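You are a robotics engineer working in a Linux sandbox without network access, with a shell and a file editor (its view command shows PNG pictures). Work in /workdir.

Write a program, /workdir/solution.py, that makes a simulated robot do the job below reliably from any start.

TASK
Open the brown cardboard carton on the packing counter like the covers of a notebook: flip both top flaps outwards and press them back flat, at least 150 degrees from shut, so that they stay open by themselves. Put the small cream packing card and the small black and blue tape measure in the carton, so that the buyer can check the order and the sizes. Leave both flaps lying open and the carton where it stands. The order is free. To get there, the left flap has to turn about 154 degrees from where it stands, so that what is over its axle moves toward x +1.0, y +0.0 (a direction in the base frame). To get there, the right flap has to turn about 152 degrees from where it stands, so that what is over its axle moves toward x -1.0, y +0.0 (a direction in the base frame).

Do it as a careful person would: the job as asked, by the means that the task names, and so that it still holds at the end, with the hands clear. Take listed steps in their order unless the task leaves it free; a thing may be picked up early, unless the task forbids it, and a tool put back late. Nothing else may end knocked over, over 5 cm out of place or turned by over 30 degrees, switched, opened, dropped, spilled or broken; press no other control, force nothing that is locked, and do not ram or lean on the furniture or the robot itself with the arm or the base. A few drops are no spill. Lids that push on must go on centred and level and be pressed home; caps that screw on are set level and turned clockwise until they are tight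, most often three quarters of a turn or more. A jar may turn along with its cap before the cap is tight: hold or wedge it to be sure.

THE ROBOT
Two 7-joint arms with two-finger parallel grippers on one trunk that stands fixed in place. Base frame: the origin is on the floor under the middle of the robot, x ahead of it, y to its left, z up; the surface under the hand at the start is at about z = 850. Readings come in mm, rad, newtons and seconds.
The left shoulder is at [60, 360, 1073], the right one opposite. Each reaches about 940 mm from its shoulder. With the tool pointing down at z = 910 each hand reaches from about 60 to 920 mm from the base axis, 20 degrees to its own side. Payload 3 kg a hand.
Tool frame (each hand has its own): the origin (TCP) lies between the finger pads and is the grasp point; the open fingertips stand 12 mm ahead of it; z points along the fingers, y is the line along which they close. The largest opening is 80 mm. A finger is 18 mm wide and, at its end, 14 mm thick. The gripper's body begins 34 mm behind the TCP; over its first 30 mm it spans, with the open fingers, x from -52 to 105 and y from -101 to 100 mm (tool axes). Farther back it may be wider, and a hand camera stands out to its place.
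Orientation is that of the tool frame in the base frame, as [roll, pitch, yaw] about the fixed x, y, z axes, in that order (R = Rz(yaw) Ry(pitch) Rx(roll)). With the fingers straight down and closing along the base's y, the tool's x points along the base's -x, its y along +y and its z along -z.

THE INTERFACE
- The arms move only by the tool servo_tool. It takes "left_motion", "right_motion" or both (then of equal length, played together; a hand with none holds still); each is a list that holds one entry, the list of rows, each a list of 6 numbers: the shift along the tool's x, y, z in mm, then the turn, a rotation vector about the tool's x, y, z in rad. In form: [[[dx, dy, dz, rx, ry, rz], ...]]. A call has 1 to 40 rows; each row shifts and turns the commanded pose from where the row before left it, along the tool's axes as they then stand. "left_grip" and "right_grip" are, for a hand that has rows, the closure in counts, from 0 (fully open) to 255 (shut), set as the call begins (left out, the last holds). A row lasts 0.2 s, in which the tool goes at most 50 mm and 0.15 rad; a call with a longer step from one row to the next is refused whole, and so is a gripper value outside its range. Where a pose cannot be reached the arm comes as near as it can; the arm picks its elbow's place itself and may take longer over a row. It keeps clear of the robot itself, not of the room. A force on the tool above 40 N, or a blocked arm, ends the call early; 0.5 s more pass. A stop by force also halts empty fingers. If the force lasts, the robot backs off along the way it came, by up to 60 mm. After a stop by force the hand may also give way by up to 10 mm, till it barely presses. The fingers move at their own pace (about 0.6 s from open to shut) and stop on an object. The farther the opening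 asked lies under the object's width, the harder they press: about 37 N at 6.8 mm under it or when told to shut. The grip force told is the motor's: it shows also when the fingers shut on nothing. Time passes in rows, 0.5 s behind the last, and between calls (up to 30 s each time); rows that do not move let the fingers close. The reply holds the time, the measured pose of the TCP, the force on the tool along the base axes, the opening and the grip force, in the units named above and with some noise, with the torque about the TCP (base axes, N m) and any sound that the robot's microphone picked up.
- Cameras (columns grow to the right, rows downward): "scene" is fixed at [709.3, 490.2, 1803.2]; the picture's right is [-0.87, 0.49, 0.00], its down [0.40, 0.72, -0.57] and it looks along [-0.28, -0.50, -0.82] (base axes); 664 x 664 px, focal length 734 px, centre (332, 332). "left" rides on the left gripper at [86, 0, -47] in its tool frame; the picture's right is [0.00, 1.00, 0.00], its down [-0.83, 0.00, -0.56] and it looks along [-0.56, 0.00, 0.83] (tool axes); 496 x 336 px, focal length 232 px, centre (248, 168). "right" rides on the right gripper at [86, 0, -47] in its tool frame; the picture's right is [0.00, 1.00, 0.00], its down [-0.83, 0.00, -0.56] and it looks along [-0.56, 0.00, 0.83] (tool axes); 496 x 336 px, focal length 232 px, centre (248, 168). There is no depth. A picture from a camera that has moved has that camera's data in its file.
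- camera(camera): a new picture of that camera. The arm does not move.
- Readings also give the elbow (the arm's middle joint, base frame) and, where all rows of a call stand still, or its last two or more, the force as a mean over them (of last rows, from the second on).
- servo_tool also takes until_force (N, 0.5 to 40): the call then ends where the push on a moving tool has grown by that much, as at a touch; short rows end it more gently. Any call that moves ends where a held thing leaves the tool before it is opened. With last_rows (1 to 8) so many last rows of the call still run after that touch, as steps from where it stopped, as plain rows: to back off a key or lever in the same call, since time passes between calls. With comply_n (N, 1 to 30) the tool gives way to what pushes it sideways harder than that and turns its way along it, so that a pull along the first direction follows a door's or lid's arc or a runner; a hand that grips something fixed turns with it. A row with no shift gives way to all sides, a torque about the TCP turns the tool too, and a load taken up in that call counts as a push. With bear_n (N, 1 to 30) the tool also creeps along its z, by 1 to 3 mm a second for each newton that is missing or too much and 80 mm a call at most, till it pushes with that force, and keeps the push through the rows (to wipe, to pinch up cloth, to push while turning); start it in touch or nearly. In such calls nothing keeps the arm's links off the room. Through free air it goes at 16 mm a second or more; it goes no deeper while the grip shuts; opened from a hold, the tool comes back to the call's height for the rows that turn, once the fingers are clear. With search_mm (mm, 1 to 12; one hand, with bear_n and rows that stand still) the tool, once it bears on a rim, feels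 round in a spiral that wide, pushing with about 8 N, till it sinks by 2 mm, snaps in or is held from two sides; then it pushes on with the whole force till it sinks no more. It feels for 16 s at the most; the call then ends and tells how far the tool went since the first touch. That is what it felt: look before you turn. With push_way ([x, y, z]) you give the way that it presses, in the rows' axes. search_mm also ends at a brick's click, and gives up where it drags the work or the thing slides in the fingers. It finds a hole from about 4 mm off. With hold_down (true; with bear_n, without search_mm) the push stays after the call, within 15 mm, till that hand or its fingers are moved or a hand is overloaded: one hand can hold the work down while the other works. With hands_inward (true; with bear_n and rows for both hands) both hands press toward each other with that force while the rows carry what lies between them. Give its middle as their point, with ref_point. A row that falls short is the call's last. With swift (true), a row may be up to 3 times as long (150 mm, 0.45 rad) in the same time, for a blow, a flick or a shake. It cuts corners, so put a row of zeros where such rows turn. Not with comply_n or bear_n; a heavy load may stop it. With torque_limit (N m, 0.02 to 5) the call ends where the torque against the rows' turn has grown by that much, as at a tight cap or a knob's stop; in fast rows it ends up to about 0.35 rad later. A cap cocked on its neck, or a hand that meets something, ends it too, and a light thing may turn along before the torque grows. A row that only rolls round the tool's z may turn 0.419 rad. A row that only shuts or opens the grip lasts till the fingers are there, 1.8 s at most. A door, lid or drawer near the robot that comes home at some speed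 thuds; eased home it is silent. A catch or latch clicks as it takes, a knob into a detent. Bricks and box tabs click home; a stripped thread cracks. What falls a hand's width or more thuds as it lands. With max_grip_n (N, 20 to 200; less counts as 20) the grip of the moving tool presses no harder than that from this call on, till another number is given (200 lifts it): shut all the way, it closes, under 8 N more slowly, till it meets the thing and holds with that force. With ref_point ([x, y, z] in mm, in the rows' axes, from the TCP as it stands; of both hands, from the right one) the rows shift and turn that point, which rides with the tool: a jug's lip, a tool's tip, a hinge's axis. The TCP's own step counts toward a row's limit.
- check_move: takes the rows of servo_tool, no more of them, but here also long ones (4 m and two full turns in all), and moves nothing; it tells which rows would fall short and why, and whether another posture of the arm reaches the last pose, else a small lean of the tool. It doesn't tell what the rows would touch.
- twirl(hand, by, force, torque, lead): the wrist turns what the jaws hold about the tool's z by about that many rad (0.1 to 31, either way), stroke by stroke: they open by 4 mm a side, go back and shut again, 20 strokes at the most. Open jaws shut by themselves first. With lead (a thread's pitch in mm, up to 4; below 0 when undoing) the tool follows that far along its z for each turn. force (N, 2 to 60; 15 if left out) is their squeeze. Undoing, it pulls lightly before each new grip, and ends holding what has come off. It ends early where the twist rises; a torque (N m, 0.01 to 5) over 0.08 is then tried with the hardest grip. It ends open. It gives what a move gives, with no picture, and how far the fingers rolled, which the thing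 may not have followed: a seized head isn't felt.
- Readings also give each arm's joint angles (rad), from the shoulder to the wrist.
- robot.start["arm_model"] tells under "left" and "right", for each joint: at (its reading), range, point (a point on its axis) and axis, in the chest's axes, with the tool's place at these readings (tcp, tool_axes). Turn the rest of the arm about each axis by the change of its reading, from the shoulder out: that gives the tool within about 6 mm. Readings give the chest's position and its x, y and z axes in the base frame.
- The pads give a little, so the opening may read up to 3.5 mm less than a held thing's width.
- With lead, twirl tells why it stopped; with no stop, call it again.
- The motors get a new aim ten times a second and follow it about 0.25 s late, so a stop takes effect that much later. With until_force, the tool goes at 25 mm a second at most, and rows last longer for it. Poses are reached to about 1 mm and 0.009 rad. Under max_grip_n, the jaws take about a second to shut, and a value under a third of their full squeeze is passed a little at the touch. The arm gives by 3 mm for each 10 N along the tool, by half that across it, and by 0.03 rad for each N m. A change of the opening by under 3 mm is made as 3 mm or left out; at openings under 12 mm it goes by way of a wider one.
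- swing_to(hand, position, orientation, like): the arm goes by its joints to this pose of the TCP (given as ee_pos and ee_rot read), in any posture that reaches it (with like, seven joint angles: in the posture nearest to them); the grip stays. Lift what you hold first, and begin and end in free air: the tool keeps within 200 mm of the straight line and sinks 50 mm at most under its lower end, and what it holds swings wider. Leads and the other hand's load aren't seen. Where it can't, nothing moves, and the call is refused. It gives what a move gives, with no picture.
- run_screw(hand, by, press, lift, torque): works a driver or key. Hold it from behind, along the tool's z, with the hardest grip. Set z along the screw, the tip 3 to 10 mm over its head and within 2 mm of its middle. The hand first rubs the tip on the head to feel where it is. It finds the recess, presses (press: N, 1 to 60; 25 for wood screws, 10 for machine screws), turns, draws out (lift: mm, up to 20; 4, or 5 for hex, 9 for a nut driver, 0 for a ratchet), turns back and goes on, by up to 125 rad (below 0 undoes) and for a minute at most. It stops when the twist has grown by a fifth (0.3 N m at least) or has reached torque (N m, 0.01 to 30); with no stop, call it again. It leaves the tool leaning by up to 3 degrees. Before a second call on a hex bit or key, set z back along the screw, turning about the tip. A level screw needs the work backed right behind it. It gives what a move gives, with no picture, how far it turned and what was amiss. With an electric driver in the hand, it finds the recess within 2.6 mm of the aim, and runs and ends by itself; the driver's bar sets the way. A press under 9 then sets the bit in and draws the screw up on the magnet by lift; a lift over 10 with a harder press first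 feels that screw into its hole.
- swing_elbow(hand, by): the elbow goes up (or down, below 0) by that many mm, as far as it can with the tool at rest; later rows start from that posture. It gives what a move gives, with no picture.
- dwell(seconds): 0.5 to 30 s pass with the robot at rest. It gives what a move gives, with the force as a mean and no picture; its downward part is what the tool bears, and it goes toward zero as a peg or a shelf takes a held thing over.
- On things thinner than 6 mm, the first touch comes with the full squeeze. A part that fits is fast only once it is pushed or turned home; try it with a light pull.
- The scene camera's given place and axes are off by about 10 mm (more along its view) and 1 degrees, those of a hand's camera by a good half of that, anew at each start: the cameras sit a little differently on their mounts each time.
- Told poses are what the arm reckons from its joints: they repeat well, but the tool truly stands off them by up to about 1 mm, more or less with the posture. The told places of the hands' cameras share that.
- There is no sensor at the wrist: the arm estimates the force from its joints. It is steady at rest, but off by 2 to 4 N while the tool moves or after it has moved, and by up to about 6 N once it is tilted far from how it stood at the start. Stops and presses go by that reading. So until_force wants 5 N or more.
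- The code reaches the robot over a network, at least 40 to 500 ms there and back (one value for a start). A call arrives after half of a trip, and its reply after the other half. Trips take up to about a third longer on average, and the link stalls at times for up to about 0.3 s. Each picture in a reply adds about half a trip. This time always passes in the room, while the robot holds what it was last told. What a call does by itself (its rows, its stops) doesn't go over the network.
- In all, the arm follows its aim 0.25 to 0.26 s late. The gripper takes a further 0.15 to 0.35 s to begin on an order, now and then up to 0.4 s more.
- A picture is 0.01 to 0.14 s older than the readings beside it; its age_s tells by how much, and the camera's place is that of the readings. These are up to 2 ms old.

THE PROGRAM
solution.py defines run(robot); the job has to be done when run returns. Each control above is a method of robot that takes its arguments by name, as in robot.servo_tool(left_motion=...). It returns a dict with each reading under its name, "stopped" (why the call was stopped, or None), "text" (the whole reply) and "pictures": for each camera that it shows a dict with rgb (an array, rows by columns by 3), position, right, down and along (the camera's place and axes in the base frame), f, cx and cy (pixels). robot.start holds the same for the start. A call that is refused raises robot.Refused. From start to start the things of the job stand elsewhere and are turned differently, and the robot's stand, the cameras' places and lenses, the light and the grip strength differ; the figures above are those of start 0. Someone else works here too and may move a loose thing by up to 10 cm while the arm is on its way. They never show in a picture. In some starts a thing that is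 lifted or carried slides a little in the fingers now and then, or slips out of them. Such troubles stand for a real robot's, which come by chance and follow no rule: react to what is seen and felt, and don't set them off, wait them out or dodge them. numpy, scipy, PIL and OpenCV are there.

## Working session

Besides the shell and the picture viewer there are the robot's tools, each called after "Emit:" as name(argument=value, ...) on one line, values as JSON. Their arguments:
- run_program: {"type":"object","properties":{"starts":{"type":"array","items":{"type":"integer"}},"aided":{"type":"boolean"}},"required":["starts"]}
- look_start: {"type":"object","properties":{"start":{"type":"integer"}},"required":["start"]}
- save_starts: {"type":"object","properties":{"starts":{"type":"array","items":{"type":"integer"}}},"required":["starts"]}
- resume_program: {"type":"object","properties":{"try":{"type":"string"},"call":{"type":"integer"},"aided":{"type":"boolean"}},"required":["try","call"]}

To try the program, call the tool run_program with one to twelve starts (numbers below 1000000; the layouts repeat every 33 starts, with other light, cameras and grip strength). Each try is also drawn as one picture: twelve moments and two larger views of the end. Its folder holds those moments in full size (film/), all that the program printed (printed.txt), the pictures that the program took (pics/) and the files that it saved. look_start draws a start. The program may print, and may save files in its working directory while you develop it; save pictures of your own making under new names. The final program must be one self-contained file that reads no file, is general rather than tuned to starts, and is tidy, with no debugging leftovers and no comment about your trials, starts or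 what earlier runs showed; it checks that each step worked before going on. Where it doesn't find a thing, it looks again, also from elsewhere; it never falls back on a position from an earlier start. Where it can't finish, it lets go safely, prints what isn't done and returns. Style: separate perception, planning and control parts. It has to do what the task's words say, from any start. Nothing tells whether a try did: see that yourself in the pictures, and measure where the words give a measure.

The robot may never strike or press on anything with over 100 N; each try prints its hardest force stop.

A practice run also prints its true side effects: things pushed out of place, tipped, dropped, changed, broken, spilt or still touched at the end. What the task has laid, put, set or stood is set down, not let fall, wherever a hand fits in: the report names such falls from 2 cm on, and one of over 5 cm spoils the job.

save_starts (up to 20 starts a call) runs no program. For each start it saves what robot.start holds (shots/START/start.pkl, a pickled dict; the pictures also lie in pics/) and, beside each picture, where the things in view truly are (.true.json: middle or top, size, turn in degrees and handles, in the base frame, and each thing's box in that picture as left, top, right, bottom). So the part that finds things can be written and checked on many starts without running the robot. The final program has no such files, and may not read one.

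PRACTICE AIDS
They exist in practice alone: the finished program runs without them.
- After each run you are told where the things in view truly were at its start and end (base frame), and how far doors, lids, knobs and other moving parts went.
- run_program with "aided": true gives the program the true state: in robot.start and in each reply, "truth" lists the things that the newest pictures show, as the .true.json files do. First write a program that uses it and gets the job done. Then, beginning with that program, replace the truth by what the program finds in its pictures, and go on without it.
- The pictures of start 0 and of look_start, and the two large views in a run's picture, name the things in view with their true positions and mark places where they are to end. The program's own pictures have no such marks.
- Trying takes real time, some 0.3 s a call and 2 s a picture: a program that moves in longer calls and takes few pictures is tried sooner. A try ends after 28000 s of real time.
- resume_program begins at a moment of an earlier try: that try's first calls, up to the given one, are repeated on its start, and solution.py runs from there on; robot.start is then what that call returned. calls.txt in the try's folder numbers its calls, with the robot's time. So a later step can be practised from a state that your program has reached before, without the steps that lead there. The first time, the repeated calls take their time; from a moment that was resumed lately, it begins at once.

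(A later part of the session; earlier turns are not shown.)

View /workdir/runs/078_start290/film.png

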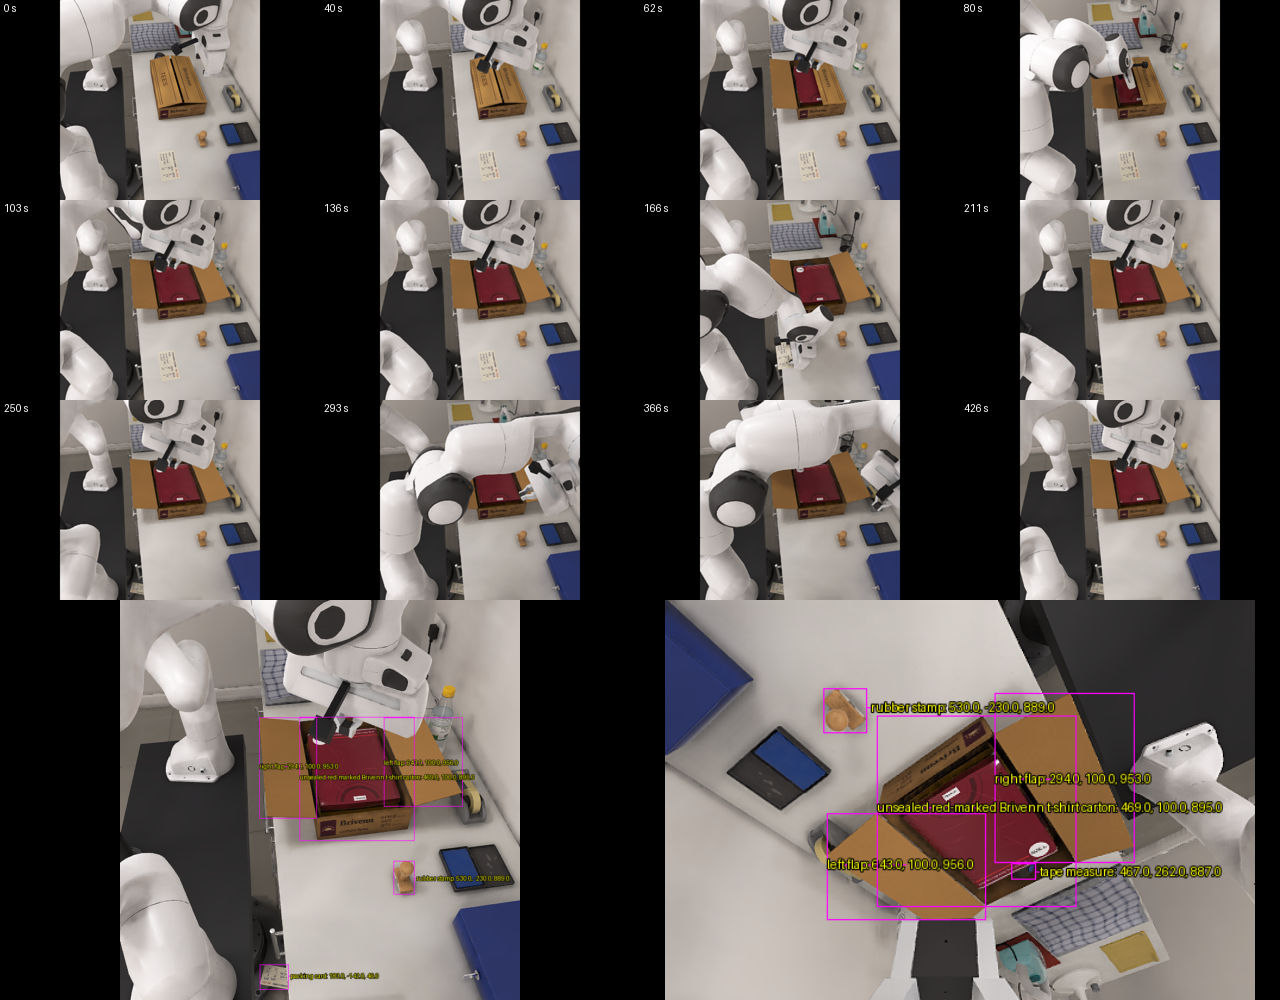

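```bash
cd /workdir; awk '/^put_card/{f=1} f' runs/078_start285/log.txt | cut -c1-230 | grep -v "find_bottle\|find_carton" | head -120
```

```text
put_card
    plan right [ 263.7 -174.7  939.4] z [0.63, -0.64, -0.44] cost 83 room 12 open 80 7.4s
    plan right [ 408.9 -349.4  969.4] z [-0.36, 0.35, -0.87] cost 164 room 38 open 26 1.1s
      #69 156.7 r 18 [ 409.9 -348.7  969.7] F [0.5, -1.6, 1.1] w 25.9 q [ 0.2 -0.2 -0.3  2.6  0.3  1.2  0.5] ez 1398.9 
    [20] find_card 1 [ 410.7 -320.2  850.5] 0  0.0s
    plan right [ 409.4 -349.   969.4] z [-0.35, 0.35, -0.87] cost 164 room 38 open 26 1.1s
      #72 158.1 r 1 [ 408.9 -348.2  969.4] F [0.8, -1.2, -0.6] w 25.9 q [ 0.2 -0.2 -0.3  2.6  0.3  1.2  0.5] ez 1399.1 
      #73 159.7 r 4 [ 409.4 -349.6  884.3] F [-0.3, -1.3, 0.3] w 25.9 q [ 0.2 -0.  -0.3  2.6  0.4  1.   0.4] ez 1390.0 
      #74 160.9 r 3 [ 409.7 -349.4  868.9] F [1.4, 1.0, 0.9] w 25.9 q [ 0.2  0.  -0.3  2.6  0.4  1.   0.4] ez 1385.7 
    [21] find_card 1 [ 410.5 -319.8  850.5] 0  0.0s
      #76 162.9 r 6 [ 409.9 -349.4  865.6] F [-2.7, 0.5, 8.1] w 25.9 q [ 0.2  0.  -0.3  2.6  0.4  1.   0.4] ez 1385.0 
      #77 166.3 r 14 [ 349.7 -259.6  865.6] F [3.1, -5.3, 6.9] w 25.9 q [ 0.3 -0.1 -0.1  2.8  0.6  0.8  0.5] ez 1396.1 
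      #78 167.9 r 5 [ 349.  -259.   967.5] F [0.6, -1.4, -2.4] w 25.9 q [ 0.2 -0.4 -0.1  2.8  0.4  1.1  0.7] ez 1395.9 
    [22] find_card 1 [ 356.5 -238.8  850.5] -1  0.0s
      check row 8: joint 4 at its end (1 is at the shoulder); short by 9.0 mm and 0.0 rad; another pos
      check row 3: joint 2, 7 at its end (1 is at the shoulder); short by 5.0 mm and 0.716 rad; anothe
  SETBACK there is no room for the hand, or no arm reaches
      #82 170.2 r 6 [ 356.9 -266.4 1045. ] F [0.6, -0.1, -1.9] w 25.9 q [ 0.2 -0.5 -0.1  2.6  0.3  1.4  0.8] ez 1389.0 
      #84 174.5 r 18 [ 479.8 -216.4 1293.9] F [-0.2, -1.3, -1.6] w 25.9 q [ 0.5 -0.3 -0.2  1.8  0.   1.7 -0.6] ez 1399.0 
      #85 176.1 r 3 [ 479.7 -216.6 1294. ] F [-0.3, -1.3, -1.6] w 0.0 q [ 0.5 -0.3 -0.2  1.8  0.   1.7 -0.6] ez 1399.0 
take_stock
    [24] find_card 2 None 0.1s
put_card
    plan right [ 263.7 -182.8  939.4] z [0.57, -0.72, -0.4] cost 65 room 6 open 80 8.7s
      check row 8: the arm would meet the robot's body; short by 22.0 mm and 0.017 rad; another postur
      check row 5: joint 2, 7 at its end (1 is at the shoulder); short by 73.0 mm and 1.274 rad; anoth
      check row 5: joint 2, 7 at its end (1 is at the shoulder); short by 83.0 mm and 1.292 rad; anoth
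  SETBACK there is no room for the hand, or no arm reaches
take_stock
    [27] find_card 2 None 0.2s
put_card
    plan right [ 263.7 -200.8  939.4] z [0.57, -0.72, -0.4] cost 69 room 6 open 80 7.1s
      check row 8: the arm would meet the robot's body; short by 28.0 mm and 0.017 rad; another postur
      check row 5: joint 2, 7 at its end (1 is at the shoulder); short by 73.0 mm and 1.274 rad; anoth
      check row 5: joint 2, 7 at its end (1 is at the shoulder); short by 83.0 mm and 1.292 rad; anoth
  SETBACK there is no room for the hand, or no arm reaches
take_stock
    [30] find_card 2 None 0.1s
put_card
    plan right [ 263.7 -164.8  939.4] z [0.63, -0.64, -0.44] cost 100 room 7 open 80 8.2s
      check row 9: joint 4 at its end (1 is at the shoulder); short by 101.0 mm and 0.0 rad; another p
      check row 5: joint 2, 7 at its end (1 is at the shoulder); short by 73.0 mm and 1.274 rad; anoth
      check row 5: joint 2, 7 at its end (1 is at the shoulder); short by 83.0 mm and 1.292 rad; anoth
  SETBACK there is no room for the hand, or no arm reaches
take_stock
    [33] find_card 2 None 0.2s
put_card
    plan right [ 263.7 -182.8  939.4] z [0.57, -0.72, -0.4] cost 65 room 6 open 80 7.2s
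      check row 8: the arm would meet the robot's body; short by 22.0 mm and 0.017 rad; another postur
      check row 5: joint 2, 7 at its end (1 is at the shoulder); short by 73.0 mm and 1.274 rad; anoth
      check row 5: joint 2, 7 at its end (1 is at the shoulder); short by 83.0 mm and 1.292 rad; anoth
  SETBACK there is no room for the hand, or no arm reaches
take_stock
    [36] find_card 2 None 0.1s
put_card
    plan right [ 263.7 -218.8  939.4] z [0.57, -0.72, -0.4] cost 72 room 6 open 80 6.5s
    plan right [ 354.6 -267.5  969.4] z [-0.35, 0.36, -0.87] cost 164 room 38 open 26 0.7s
      #114 200.0 r 18 [ 355.6 -266.7  969. ] F [1.5, -1.7, -0.1] w 25.9 q [ 0.2 -0.4 -0.1  2.7  0.4  1.1  0.7] ez 1396.0 
    [38] find_card 1 [ 356.7 -238.7  850.5] -1  0.0s
    plan right [ 354.8 -267.3  969.4] z [-0.35, 0.36, -0.87] cost 164 room 38 open 26 0.9s
      #117 201.3 r 1 [ 355.  -267.8  969. ] F [0.4, -1.2, 0.2] w 25.9 q [ 0.2 -0.4 -0.1  2.7  0.4  1.1  0.7] ez 1395.9 
      #118 202.8 r 4 [ 354.2 -267.4  884.4] F [0.4, -0.9, 0.2] w 25.9 q [ 0.3 -0.2 -0.1  2.8  0.5  0.9  0.5] ez 1398.0 
      #119 204.2 r 4 [ 355.1 -267.6  869.6] F [0.5, -1.4, 1.0] w 25.9 q [ 0.3 -0.1 -0.1  2.8  0.5  0.9  0.5] ez 1395.9 
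    [39] find_card 1 [ 356.7 -238.6  850.5] -1  0.0s
      #121 206.2 r 6 [ 355.3 -267.9  865.7] F [1.5, -1.4, 6.2] w 25.9 q [ 0.3 -0.1 -0.1  2.8  0.5  0.8  0.5] ez 1395.2 
      #122 207.8 r 5 [ 350.2 -302.8  865.6] F [1.5, 1.5, 5.2] w 25.8 q [ 0.2 -0.1 -0.2  2.8  0.5  0.9  0.4] ez 1396.1 
      #123 209.4 r 5 [ 349.1 -303.8  967.7] F [0.7, -2.1, -2.1] w 25.9 q [ 0.2 -0.4 -0.2  2.8  0.3  1.2  0.6] ez 1395.0 
    [40] find_card 1 [ 352.4 -268.4  850.5] -0  0.0s
    plan right [ 374.6 -268.6  969.4] z [-0.5, 0.0, -0.87] cost 0 room 3 open 80 0.6s
      #126 213.4 r 10 [ 374.9 -268.   969.3] F [-1.6, -1.3, -0.1] w 80.0 q [ 0.3 -0.2 -0.1  2.5  0.1  1.3  0.2] ez 1399.2 
    [41] find_card 1 [ 352.3 -268.5  850.5] -0  0.0s
    plan right [ 374.5 -268.7  969.4] z [-0.5, 0.0, -0.87] cost 0 room 4 open 80 0.9s
      #129 214.5 r 1 [ 374.8 -269.   969.2] F [-0.9, -1.6, -0.7] w 80.0 q [ 0.3 -0.2 -0.1  2.5  0.1  1.3  0.2] ez 1398.9 
      #130 215.9 r 4 [ 373.9 -268.9  884.2] F [0.7, -1.4, 0.0] w 80.0 q [ 0.3 -0.  -0.1  2.6  0.1  1.1  0.1] ez 1390.1 
      #131 217.1 r 3 [ 374.9 -268.4  869.5] F [0.2, -0.6, -0.1] w 80.0 q [ 0.3  0.  -0.1  2.6  0.1  1.   0.1] ez 1386.0 
    [42] find_card 1 [ 352.5 -268.8  850.5] -0  0.0s
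      #133 219.1 r 6 [ 375.  -268.   865.5] F [0.2, -0.8, 7.6] w 80.0 q [ 0.3  0.  -0.1  2.6  0.1  1.   0.1] ez 1385.1 
      #134 221.1 r 7 [ 326.3 -274.7  865.5] F [5.3, -1.4, 6.6] w 80.0 q [ 0.3 -0.1 -0.1  2.8  0.1  1.   0.1] ez 1395.2 
      #135 222.7 r 5 [ 324.  -275.8  966.9] F [0.3, -1.1, -2.5] w 80.0 q [ 0.3 -0.4 -0.1  2.7  0.1  1.3  0.2] ez 1398.0 
    [43] find_card 1 [ 308.8 -274.4  850.5] -1  0.0s
    plan right [ 327.2 -274.7  968.4] z [-0.26, 0.0, -0.97] cost 16 room 19 open 80 0.5s
      #138 224.3 r 3 [ 327.6 -274.   968.3] F [1.4, -0.8, -0.4] w 80.0 q [ 0.3 -0.5 -0.   2.8  0.1  1.1  0.2] ez 1385.9 
    [44] find_card 1 [ 308.5 -274.2  850.5] -0  0.0s
    plan right [ 327.  -274.3  968.4] z [-0.26, 0.0, -0.97] cost 16 room 20 open 80 0.6s
      #141 225.4 r 1 [ 327.  -275.   968.6] F [1.5, -1.1, 0.2] w 80.0 q [ 0.3 -0.6 -0.   2.9  0.1  1.1  0.2] ez 1385.0 
      #142 226.8 r 4 [ 326.8 -274.5  883.3] F [0.0, 1.1, 0.3] w 80.0 q [ 0.3 -0.3 -0.   2.9  0.1  0.8  0.2] ez 1399.0 
      #143 228.0 r 3 [ 326.7 -274.2  867.7] F [-0.8, -1.7, 0.2] w 80.0 q [ 0.3 -0.2 -0.   2.9  0.1  0.7  0.2] ez 1399.8 
    [45] find_card 1 [ 308.7 -273.5  850.5] -0  0.0s
      #145 230.0 r 6 [ 327.4 -274.   864.4] F [-3.6, -3.6, 10.1] w 80.0 q [ 0.3 -0.2 -0.   2.9  0.1  0.7  0.2] ez 1398.9 
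      #146 230.9 r 1 [ 322.1 -274.7  864.8] F [4.0, -0.6, 6.8] w 80.0 q [ 0.3 -0.2 -0.   2.9  0.1  0.7  0.2] ez 1400.0 
      #147 232.5 r 5 [ 320.2 -275.1  966.5] F [-1.7, -1.0, -2.3] w 80.0 q [ 0.3 -0.6 -0.   2.9  0.1  1.1  0.2] ez 1384.0 
    [46] find_card 1 [ 304.1 -274.3  850.5] -0  0.0s
    plan right [ 265.3 -218.1  939.4] z [0.56, -0.72, -0.4] cost 65 room 4 open 80 0.9s
      #150 237.3 r 18 [ 266.  -218.   939.4] F [-2.1, 2.5, 1.4] w 80.0 q [ 0.5 -0.3  0.8  2.9 -0.7  1.3  0.6] ez 1389.9 
    [47] find_card 1 [ 303.6 -274.2  850.5] -1  0.0s
      #152 242.5 r 14 [ 299.4 -249.1  868.9] F [-2.6, 2.4, 1.0] w 80.0 q [ 0.3  0.   0.8  2.9 -1.1  1.3  0.9] ez 1385.9 
      #153 244.1 r 5 [ 298.5 -247.7  890.8] F [-1.2, 2.4, -0.7] w 80.0 q [ 0.3 -0.1  0.8  2.9 -1.   1.2  0.8] ez 1392.9 
      #154 246.1 r 3 [ 299.2 -247.4  892. ] F [-0.7, 2.6, 3.4] w 0.0 q [ 0.3 -0.1  0.8  2.9 -1.   1.2  0.8] ez 1393.2 
      #155 247.1 r 2 [ 304.3 -248.2  905.2] F [-2.3, 3.5, 2.2] w 0.0 q [ 0.4 -0.2  0.7  2.9 -1.   1.2  0.7] ez 1394.9 
      #157 249.4 r 7 [ 369.6 -249.3 1027.1] F [-1.5, 2.5, 0.8] w 0.0 q [ 0.4 -0.5  0.5  2.9 -1.   1.2  0.3] ez 1383.0 
    plan right [ 534.1   69.8 1060. ] z [0.9, -0.15, -0.4] cost 0 room 40 open 0 0.6s
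      #159 253.2 r 15 [ 532.3   71.6 1059.5] F [-0.9, 2.1, 3.3] w 0.0 q [ 0.3  0.2  0.6  2.1 -1.6  1.1  0.1] ez 1367.0 
      #160 254.6 l 4 [ 480.   364.4 1319.2] F [1.5, -1.4, -0.6] w 0.0 q [-0.  -0.2 -0.2  1.7  0.4  1.9 -1. ] ez 1399.1 
    [48] held seen [ 572.3   68.9 1039.3] 1014.5 true None
    plan right [ 590.2  -75.1 1052.5] z [0.48, 0.23, -0.84] cost 141 room 8 open 13 1.4s
      #163 258.6 r 14 [ 590.8  -74.8 1052.5] F [-1.4, 3.2, -0.4] w 0.0 q [-0.   0.   0.5  2.3 -0.1  0.2 -2.8] ez 1388.0 
      #164 263.6 r 8 [589.7 -75.6 942.3] F [0.6, 2.3, 1.6] w 0.0 q [ 0.2  0.2  0.2  2.3 -0.8  0.  -2.3] ez 1359.9 
      #165 265.2 r 3 [589.9 -75.5 942.4] F [0.7, 2.3, 1.6] w 13.0 q [ 0.2  0.2  0.2  2.3 -0.8  0.  -2.3] ez 1359.9 
      #166 267.2 r 7 [ 589.9  -74.9 1043.6] F [0.3, 0.6, -1.9] w 13.0 q [-0.1  0.   0.5  2.3 -0.1  0.2 -2.8] ez 1386.8 
    [49] find_card 1 [611.1 -76.9 853.5] 107  0.0s
      #169 269.4 l 6 [ 478.8  375.6 1294.8] F [-0.1, 0.7, 1.9] w 0.0 q [-0.  -0.4 -0.   1.9  0.1  1.7 -1. ] ez 1398.1 
      #171 274.5 r 22 [ 478.6 -218.1 1294.2] F [0.1, 0.8, -1.8] w 13.0 q [-0.4 -0.4  0.5  1.8  0.3  1.7 -0.8] ez 1393.9 
      #172 276.1 r 3 [ 478.7 -218.  1294.1] F [0.1, 0.5, -1.8] w 0.0 q [-0.4 -0.4  0.5  1.8  0.3  1.7 -0.8] ez 1393.9 
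take_stock
END {'all': 174, 'servo_tool': 81, 'camera': 49, 'check_move': 44} 894s
```

```bash
cd /workdir; awk '/^put_card/{f=1} f' runs/078_start296/log.txt | cut -c1-230 | grep -v "find_bottle\|find_carton" | head -80
```

```text
put_card
    plan right [ 213.9 -497.5  939.4] z [0.57, 0.72, -0.4] cost 82 room 6 open 80 6.3s
    plan right [ 382.2 -369.7  969.4] z [-0.5, 0.01, -0.87] cost 0 room 22 open 80 1.0s
      #85 170.9 r 14 [ 381.4 -370.3  969.6] F [-0.4, 0.0, 1.1] w 79.6 q [ 0.4 -0.2 -0.4  2.5 -0.1  1.3  0.1] ez 1397.8 
    [27] find_card 1 [ 360.5 -369.8  850.5] -0  0.0s
    plan right [ 382.7 -369.9  969.4] z [-0.5, 0.0, -0.87] cost 0 room 22 open 80 0.9s
      #88 172.1 r 1 [ 383.2 -369.   969.4] F [2.3, -0.4, 1.4] w 79.6 q [ 0.4 -0.2 -0.4  2.5 -0.1  1.3  0.1] ez 1398.1 
      #89 173.5 r 4 [ 382. -370.  884.] F [0.2, -0.5, 1.3] w 79.6 q [ 0.4 -0.  -0.4  2.6 -0.   1.1 -0. ] ez 1390.2 
      #90 174.7 r 3 [ 382.6 -369.7  869.7] F [1.8, 0.3, 1.8] w 79.6 q [ 0.4  0.  -0.4  2.6 -0.   1.  -0. ] ez 1386.9 
    [28] find_card 1 [ 360.6 -369.9  850.5] -0  0.0s
      #92 176.6 r 6 [ 382.7 -369.6  865.6] F [0.2, -0.1, 7.3] w 79.6 q [ 0.4  0.  -0.4  2.6  0.   1.  -0. ] ez 1386.1 
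      #93 181.0 r 19 [ 275.8 -442.   865.5] F [2.4, 1.5, 3.4] w 79.8 q [ 0.2 -0.2 -0.5  2.9 -0.3  1.  -0. ] ez 1397.0 
      #94 182.5 r 5 [ 275.2 -440.8  968.3] F [1.8, -0.8, 0.5] w 79.6 q [ 0.1 -0.6 -0.4  2.8 -0.3  1.4 -0. ] ez 1380.0 
    [29] find_card 1 [ 281.4 -415.4  850.5] -0  0.1s
    plan right [ 303.6 -415.5  969.4] z [-0.5, 0.0, -0.87] cost 0 room 23 open 80 1.0s
      #97 183.9 r 1 [ 304.7 -415.7  969.7] F [-0.7, 0.1, 1.3] w 79.6 q [ 0.2 -0.5 -0.4  2.8 -0.2  1.4  0. ] ez 1389.2 
    [30] find_card 1 [ 281.7 -415.3  850.5] -0  0.0s
    plan right [ 303.9 -415.3  969.4] z [-0.5, 0.0, -0.87] cost 0 room 23 open 80 0.6s
      #100 184.9 r 1 [ 303.7 -415.6  969.6] F [0.5, -0.6, 0.9] w 79.6 q [ 0.2 -0.5 -0.4  2.8 -0.2  1.4  0. ] ez 1389.2 
      #101 186.3 r 4 [ 304.1 -415.3  883.9] F [0.8, -1.1, 0.8] w 79.6 q [ 0.2 -0.2 -0.4  2.8 -0.2  1.1 -0. ] ez 1398.1 
      #102 187.5 r 3 [ 304.1 -415.4  870.2] F [1.2, -0.3, 1.6] w 79.6 q [ 0.2 -0.2 -0.4  2.8 -0.2  1.  -0. ] ez 1396.9 
    [31] find_card 1 [ 281.7 -415.9  850.5] -0  0.0s
      #104 189.4 r 6 [ 304.5 -415.5  865.7] F [-0.7, -1.2, 7.8] w 79.6 q [ 0.2 -0.2 -0.4  2.8 -0.2  1.  -0. ] ez 1397.0 
      #105 191.2 r 6 [ 275.1 -441.2  865.7] F [1.5, 1.3, 7.7] w 79.3 q [ 0.1 -0.2 -0.5  2.9 -0.3  1.  -0. ] ez 1396.9 
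      #106 192.8 r 5 [ 274.2 -441.4  968.4] F [0.4, 0.0, 0.2] w 79.6 q [ 0.1 -0.6 -0.4  2.8 -0.3  1.4 -0. ] ez 1381.0 
    [32] find_card 1 [ 255.8 -437.6  850.5] -1  0.0s
    plan right [ 216.  -493.2  939.4] z [0.53, 0.76, -0.37] cost 27 room 1 open 80 0.5s
      #109 197.2 r 18 [ 217.1 -493.1  939.2] F [-1.5, -0.8, -0.7] w 79.6 q [-0.3 -0.7 -1.3  3.   0.2  1.3 -0.3] ez 1334.0 
    [33] find_card 1 [ 255.3 -437.9  850.5] -0  0.0s
      #111 202.5 r 14 [ 246.7 -465.1  868.6] F [-1.8, -2.4, -1.0] w 79.6 q [ 0.2 -0.6 -1.7  3.   0.3  0.9 -0.5] ez 1328.9 stopped in row 14 (right hand): the force on the tool changed by as much as was asked; the commanded pose no
  SETBACK stopped in row 14 (right hand): the force on the tool changed by as much as was asked; the commanded pose now lies on the row's line, as far along as the tool got
      #112 204.5 r 7 [ 236.7 -480.7  936.5] F [-2.1, -1.8, -2.4] w 79.6 q [-0.2 -0.7 -1.3  3.   0.3  1.2 -0.3] ez 1333.1 
      #114 209.6 r 22 [ 391.1 -245.8 1294.3] F [-0.4, -0.8, 1.4] w 79.6 q [ 0.6 -0.6 -0.2  2.  -0.   1.7 -0.5] ez 1380.0 
      #115 211.5 r 3 [ 390.4 -246.3 1294.6] F [-0.5, -1.1, 1.3] w 0.0 q [ 0.6 -0.6 -0.2  2.  -0.   1.7 -0.5] ez 1380.0 
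take_stock
    [35] find_card 2 [ 261.2 -435.9  850.5] 4  0.0s
put_card
    plan right [ 213.9 -509.9  939.4] z [0.57, 0.72, -0.4] cost 56 room 6 open 80 7.8s
    plan right [ 283.3 -434.4  969.4] z [-0.5, -0.03, -0.87] cost 0 room 23 open 80 0.6s
      #120 218.4 r 14 [ 282.5 -435.4  969.9] F [-0.1, 0.5, 0.5] w 79.8 q [ 0.2 -0.5 -0.4  2.8 -0.3  1.4 -0. ] ez 1382.8 
    [37] find_card 1 [ 264.2 -438.3  850.5] 5  0.0s
    plan right [ 286.3 -436.4  969.4] z [-0.5, -0.04, -0.87] cost 0 room 23 open 80 0.4s
      #123 219.4 r 1 [ 287.4 -436.3  969. ] F [1.7, 0.8, 1.3] w 79.8 q [ 0.2 -0.5 -0.4  2.8 -0.3  1.4 -0.1] ez 1383.9 
      #124 220.8 r 4 [ 285.4 -435.8  885. ] F [0.1, -1.6, 0.4] w 79.8 q [ 0.2 -0.3 -0.4  2.9 -0.3  1.1 -0.1] ez 1397.1 
      #125 222.2 r 4 [ 286.5 -436.6  869.5] F [0.2, -0.3, 0.3] w 79.8 q [ 0.2 -0.2 -0.4  2.9 -0.3  1.  -0.1] ez 1397.9 
    [38] find_card 1 [ 264.4 -438.3  850.5] 5  0.0s
      #127 224.1 r 6 [ 286.7 -436.6  865.8] F [-2.0, -1.3, 8.9] w 79.8 q [ 0.2 -0.2 -0.4  2.9 -0.3  1.  -0.1] ez 1397.9 
      #128 225.5 r 4 [ 276.5 -454.   865.6] F [1.4, 1.4, 7.9] w 79.8 q [ 0.1 -0.2 -0.5  2.9 -0.3  1.  -0.1] ez 1397.0 
      #129 227.1 r 5 [ 274.4 -454.4  968.4] F [1.1, -0.3, 0.8] w 79.8 q [ 0.1 -0.6 -0.4  2.8 -0.3  1.4 -0.1] ez 1381.9 
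    [39] find_card 1 [ 257.1 -449.9  850.5] 2  0.0s
    plan right [ 220.  -507.3  939.4] z [0.54, 0.74, -0.4] cost 27 room 4 open 80 0.6s
      #132 231.5 r 18 [ 219.8 -506.9  939.3] F [-1.1, -0.8, -0.7] w 79.8 q [-0.3 -0.7 -1.3  2.9  0.2  1.2 -0.3] ez 1335.0 
    [40] find_card 1 [ 256.9 -450.6  850.5] 2  0.0s
      #134 236.6 r 14 [ 253.4 -475.8  869.3] F [-2.0, -1.7, -1.4] w 79.8 q [ 0.2 -0.6 -1.7  3.   0.4  0.9 -0.5] ez 1329.9 
      #135 238.2 r 5 [ 252.5 -475.8  891.3] F [-1.8, -2.3, -1.4] w 79.8 q [ 0.1 -0.6 -1.5  3.   0.4  1.  -0.4] ez 1335.9 
      #136 240.4 r 3 [ 253.1 -476.7  891.6] F [0.3, -1.9, 3.6] w 0.3 q [ 0.1 -0.6 -1.5  3.   0.4  1.  -0.4] ez 1334.0 
      #137 241.4 r 2 [ 258.  -475.8  905.2] F [-3.2, -1.8, -1.9] w 0.0 q [-0.  -0.6 -1.4  3.   0.4  1.  -0.4] ez 1335.9 
      #139 243.3 r 5 [ 353.4 -472.4  967.1] F [-2.7, -1.2, -1.1] w 0.0 q [ 0.2 -0.7 -1.2  2.9  0.6  0.9 -0.2] ez 1323.9 
    plan right [ 443.7   51.  1060. ] z [-0.14, 0.91, -0.4] cost 0 room 40 open 0 0.5s
      #141 248.8 r 24 [ 443.4   50.9 1060.8] F [0.5, -0.3, 0.5] w 0.0 q [ 1.4 -0.  -0.8  2.3  1.5  0.9 -0.2] ez 1391.1 
      #142 250.2 l 4 [ 390.6  337.  1320.1] F [0.4, 0.2, 0.5] w 0.0 q [ 0.  -0.5 -0.2  2.   0.4  1.9 -0.9] ez 1388.1 
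    [41] held seen [ 440.7   93.2 1041.3] 1015.9 true None
    plan right [ 495.3 -104.  1053.5] z [-0.53, 0.07, -0.84] cost 114 room 9 open 13 1.6s
      #145 254.1 r 14 [ 495.2 -103.8 1053.7] F [1.2, 0.6, 0.6] w 0.0 q [ 1.3  0.3 -1.   1.8  0.5  1.7  0.2] ez 1360.8 
      #146 259.0 r 8 [ 495.5 -104.1  944.3] F [0.3, -0.5, 1.4] w 0.0 q [ 1.2  0.5 -0.9  1.9  0.6  1.5  0. ] ez 1331.8 
      #147 260.6 r 3 [ 495.5 -104.1  944.2] F [0.3, -0.4, 1.4] w 13.0 q [ 1.2  0.5 -0.9  1.9  0.6  1.5  0. ] ez 1331.8 
      #148 262.6 r 7 [ 495.4 -104.4 1043.1] F [-0.1, 0.8, 1.1] w 13.0 q [ 1.3  0.3 -0.9  1.9  0.5  1.7  0.2] ez 1359.1 
    [42] find_card 1 [ 477.6 -112.   853.5] 90  0.0s
      #151 264.6 l 6 [ 389.7  347.1 1294.1] F [0.3, 1.0, 1.4] w 0.0 q [-0.  -0.6 -0.   2.1  0.1  1.8 -1. ] ez 1379.1 
      #153 268.2 r 14 [ 390.4 -248.2 1293.3] F [0.0, -1.0, 0.8] w 13.0 q [ 1.3 -0.8 -0.6  2.  -0.3  1.8 -0.2] ez 1339.8 
      #154 270.7 r 0 [ 389.8 -245.6 1294.8] F [-0.8, -1.9, 1.1] w 13.0 q [ 0.3 -0.6  0.   2.   0.1  1.7 -0.7] ez 1383.0 
      #155 272.3 r 3 [ 389.9 -245.5 1294.8] F [-0.8, -1.8, 1.0] w 0.0 q [ 0.3 -0.6  0.   2.   0.1  1.7 -0.7] ez 1383.0 
take_stock
END {'all': 157, 'servo_tool': 83, 'camera': 44, 'check_move': 29, 'swing_to': 1} 812s
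```

```bash
cd /workdir/dev; cat rp.py fk.py; cat t55.py | head -60; cat src/12_room.py
```

```text
import glob,time,sys,pickle,os
os.chdir('/workdir/dev')
exec(''.join(open(f).read() for f in sorted(glob.glob('src/[012]*.py'))))
import vis
np.set_printoptions(precision=1,suppress=True,linewidth=200)
def T(tr,k):
    r=[t for n,t in tr.items() if k in n]; return r[0] if r else None
def unplain(x):
    if isinstance(x,tuple) and len(x)==2 and isinstance(x[0],str) and x[0]=='Scene': x[1].setdefault('shoulders',None); x[1].setdefault('unseen',set())
    if isinstance(x,tuple) and len(x)==2 and isinstance(x[1],dict): return globals()[x[0]](**{k:unplain(v) for k,v in x[1].items()})
    return x
def rundir(n): return n if os.path.isdir(n) else '../runs/'+n
def recs(d): return pickle.load(open(rundir(d)+'/rec.pkl','rb'))
def picfile(d,n,h):
    fs=sorted(glob.glob(rundir(d)+'/pics/*.png')); return f'{rundir(d)}/pics/000_{h}.png' if n==0 else [f for f in fs if '/000_' not in f][n-1]
def getviews(d,r): return [View(vis.load(picfile(d,f,h)),h,o,Lens(m,t)) for f,h,o,m,t in r['views']]
def get(d,i):
    r=recs(d)[i]; return getviews(d,r),[unplain(a) for a in r['args']],r
def draw(v,hulls,col=(0,255,0),im=None,s=2):
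    if im is None: im=cv2.resize(np.clip(v.rgb,0,255).astype(np.uint8),None,fx=s,fy=s)
    for h in hulls:
        p=((v.project(h)+.5)*s-.5); cv2.polylines(im,[cv2.convexHull(np.clip(p,-1e4,1e4).astype(np.int32))],True,col,1)
    return im
import pickle,numpy as np
from scipy.spatial.transform import Rotation as R
st=pickle.load(open('/workdir/shots/23/start.pkl','rb'))
def fk(hand,q):
    m=st['arm_model'][hand]; Rm=np.eye(3); t=np.zeros(3)
    for a,p,ax,qq in zip(m['at'],m['point'],m['axis'],q):
        r=R.from_rotvec(np.array(ax)/np.linalg.norm(ax)*(qq-a)).as_matrix(); p=np.array(p)
        t=t+Rm@(p-r@p); Rm=Rm@r
    return t+Rm@np.array(m['tcp'])+st['chest position'], Rm@np.array(m['tool_axes']).T
if __name__=='__main__':
    for h in ('left','right'):
        for q7 in (-3.6,-0.785,2.07):
            p,A=fk(h,[0,0.3,0,1.6,0,1.24,q7]); print(h,q7,p.round(),'heading of -x %.0f'%np.degrees(np.arctan2(-A[1,0],-A[0,0])),A[:,2].round(2))
exec(open('/workdir/dev/rp.py').read())
seen=set()
for d in sorted(glob.glob('../runs/05[158]_start*')+glob.glob('../runs/06[026]_*'),reverse=True):
    n=int(d.split('start')[1]); log=open(d+'/log.txt').read()
    if 'shift_bottle' not in log: continue
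    R=recs(d); b=[r for r in R if r['fn']=='find_bottle']; sc=[unplain(r['args'][0]) for r in b if r['args'][0][1]['bottle_goal']][0]
    t0,t1=T(b[0]['truth'],'water bottle'),T(R[-1]['truth'],'water bottle')
    first=unplain(b[0]['res'])
    print(n%33,n,'gap0 %.0f goalgap %.1f planned %.1f'%(sc.carton.sweep_gap(first.middle)-32,sc.carton.sweep_gap(sc.bottle_goal.middle)-32,np.linalg.norm(sc.bottle_goal.middle-first.middle)),t0 and 'true %.1f'%np.hypot(*(np.array(t1['centre'])-t0['centre'])[:2]), t0 and (first.middle-t0['centre'])[:2])
def find_counter(views):
    """The x of the counter's front edge and of the wall behind it, or None."""
    pitch = 2.0
    grid = level_grid((150, -650), (1250, 500), pitch, TOP)
    steps, ridges = [], []
    for view in views:
        pixels = view.project(grid)
        seen = ndimage.minimum_filter1d(sample(view.clear, pixels), 15, axis=0) > 0.99
        level = np.log(sample(view.colour.mean(2), pixels) + 0.1)
        step = ndimage.gaussian_filter1d(level, 1.0, axis=0, order=1)
        ridge = ndimage.gaussian_filter1d(level, 2.0, axis=0, order=2)
        steps.append(np.where(seen, np.clip(step, -0.03, 0.03), np.nan))
        ridges.append(np.where(seen, np.clip(ridge, -0.004, 0.004), np.nan))
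    x = grid[:, 0, 0]

    def profile(images):
        stack = np.concatenate(images, axis=1)
        return np.nansum(stack, axis=1) / (np.isfinite(stack).sum(1) + 100)

    front = profile(steps) * (x < 650)
    if front.max() < 0.008:
        return None
    near = np.abs(x - x[front.argmax()]) <= 3 * pitch
    edge = np.average(x[near], weights=np.maximum(front[near] - 0.5 * front.max(), 0))
    return edge, x[np.argmax(profile(ridges) * (x > edge + 400))]


def agreement(views, images, grid):
    """How well the fine detail of the images matches at each point of a level grid."""
    total, own, count = 0.0, 0.0, 0.0
    for view, image in zip(views, images):
        pixels = view.project(grid)
        seen = cv2.blur(sample(view.clear, pixels), (9, 9)) > 0.99
        detail = sample(image, pixels)
        detail -= cv2.blur(detail, (7, 7))
        detail *= (seen / np.sqrt(cv2.blur((detail ** 2).sum(2), (7, 7)) + 0.02 ** 2))[..., None]
        total, own, count = total + detail, own + (detail ** 2).sum(2), count + seen
    shared = cv2.blur((total ** 2).sum(2) - own, (7, 7)) / np.maximum(count * (count - 1), 1)
    return np.where(count >= 3, shared - 0.6 / np.maximum(count, 1), 0).astype(np.float32)


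def find_clutter(views, edge, wall):
    """Points on what stands on the counter: where the views agree, and most see nothing better along their rays."""
    pitch, low = 3.0, np.array([edge + 10, -750])
    floor = np.array([(x, y, TOP) for x in (edge - 250, edge + 4) for y in (-250, 250)])
    views = [view.without([floor + (view.position[1] + y) * LEFT for y in (-450, 0, 450)]) for view in views]
    grids = [level_grid(low, (wall - 20, 800), pitch, z) for z in TOP + np.arange(0, 250, 8.0)]
    light_and_hue = np.array([[0.33, 0.7], [0.33, 0], [0.33, -0.7]], np.float32)
    images = [np.log(view.colour + 0.15) @ light_and_hue for view in views]
    scores = [agreement(views, images, grid) for grid in grids]
    points = np.concatenate([grid[score > 0.2] for grid, score in zip(grids, scores)])
    values = np.concatenate([score[score > 0.2] for score in scores])
    votes = np.zeros(len(points))
    for view in views:
        rows, columns = view.clear.shape
        pixels = np.mgrid[:columns:2, :rows:2].T
        best = np.max([sample(score, (view.on_level(pixels, grid[0, 0, 2])[..., 1::-1] - low[::-1]) / pitch)
                       for grid, score in zip(grids, scores)], axis=0)
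        at = (view.project(points) / 2).T[::-1]
        rival = ndimage.map_coordinates(best * view.clear[::2, ::2], at, order=1)
        votes += (rival > 0) * np.where(values > 0.85 * rival, 1.0, -2.0)
    points = points[(votes > 0) & (points[:, 2] > TOP + 10)]
    return points[cKDTree(points).query_ball_point(points, 14.0, return_length=True) >= 18]


def find_marks(views, edge, wall):
    """Points where most views show detail on the plain counter, as on things too low to count as clutter."""
    grid, count, marked = level_grid((edge + 14, -800), (wall - 20, 800), 3.0, TOP + 2), 0, 0
    for view in views:
        pixels = view.project(grid)
        seen = cv2.blur(sample(view.clear, pixels), (7, 7)) > 0.99
        slope = ndimage.gaussian_gradient_magnitude(np.log(sample(view.colour.mean(2), pixels) + 0.1), 1.0)
        count, marked = count + seen, marked + (seen & (slope > 0.025))
    return grid[::2, ::2][(marked > 0.65 * np.maximum(count, 2))[::2, ::2]]


def foreign(points, scene):
    """The points that belong to none of the things of the job."""
    other = np.any(np.abs(scene.carton.local(points)) > np.array([HALF_WIDTH, HALF_LENGTH]) + 22, axis=1)
    if scene.tape:
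        other &= np.linalg.norm((points - scene.tape.middle)[:, :2], axis=1) > 52
    if scene.bottle:
        ahead, aside, _ = (points - scene.bottle.middle).T
        other &= np.hypot(np.minimum(ahead, 0), aside) > BOTTLE_RADIUS + 20     # what shows through it misleads
    if scene.card:
        other &= scene.card.gaps(points) > 10
    return points[other]


def columns_under(points):
    tops = {}
    for x, y, z in points:
        cell = (round(x / 12) * 12, round(y / 12) * 12)
        tops[cell] = max(z, tops.get(cell, TOP))
    return np.array([(x, y, z) for (x, y), top in tops.items() for z in np.arange(top, TOP, -25)]).reshape(-1, 3)
```

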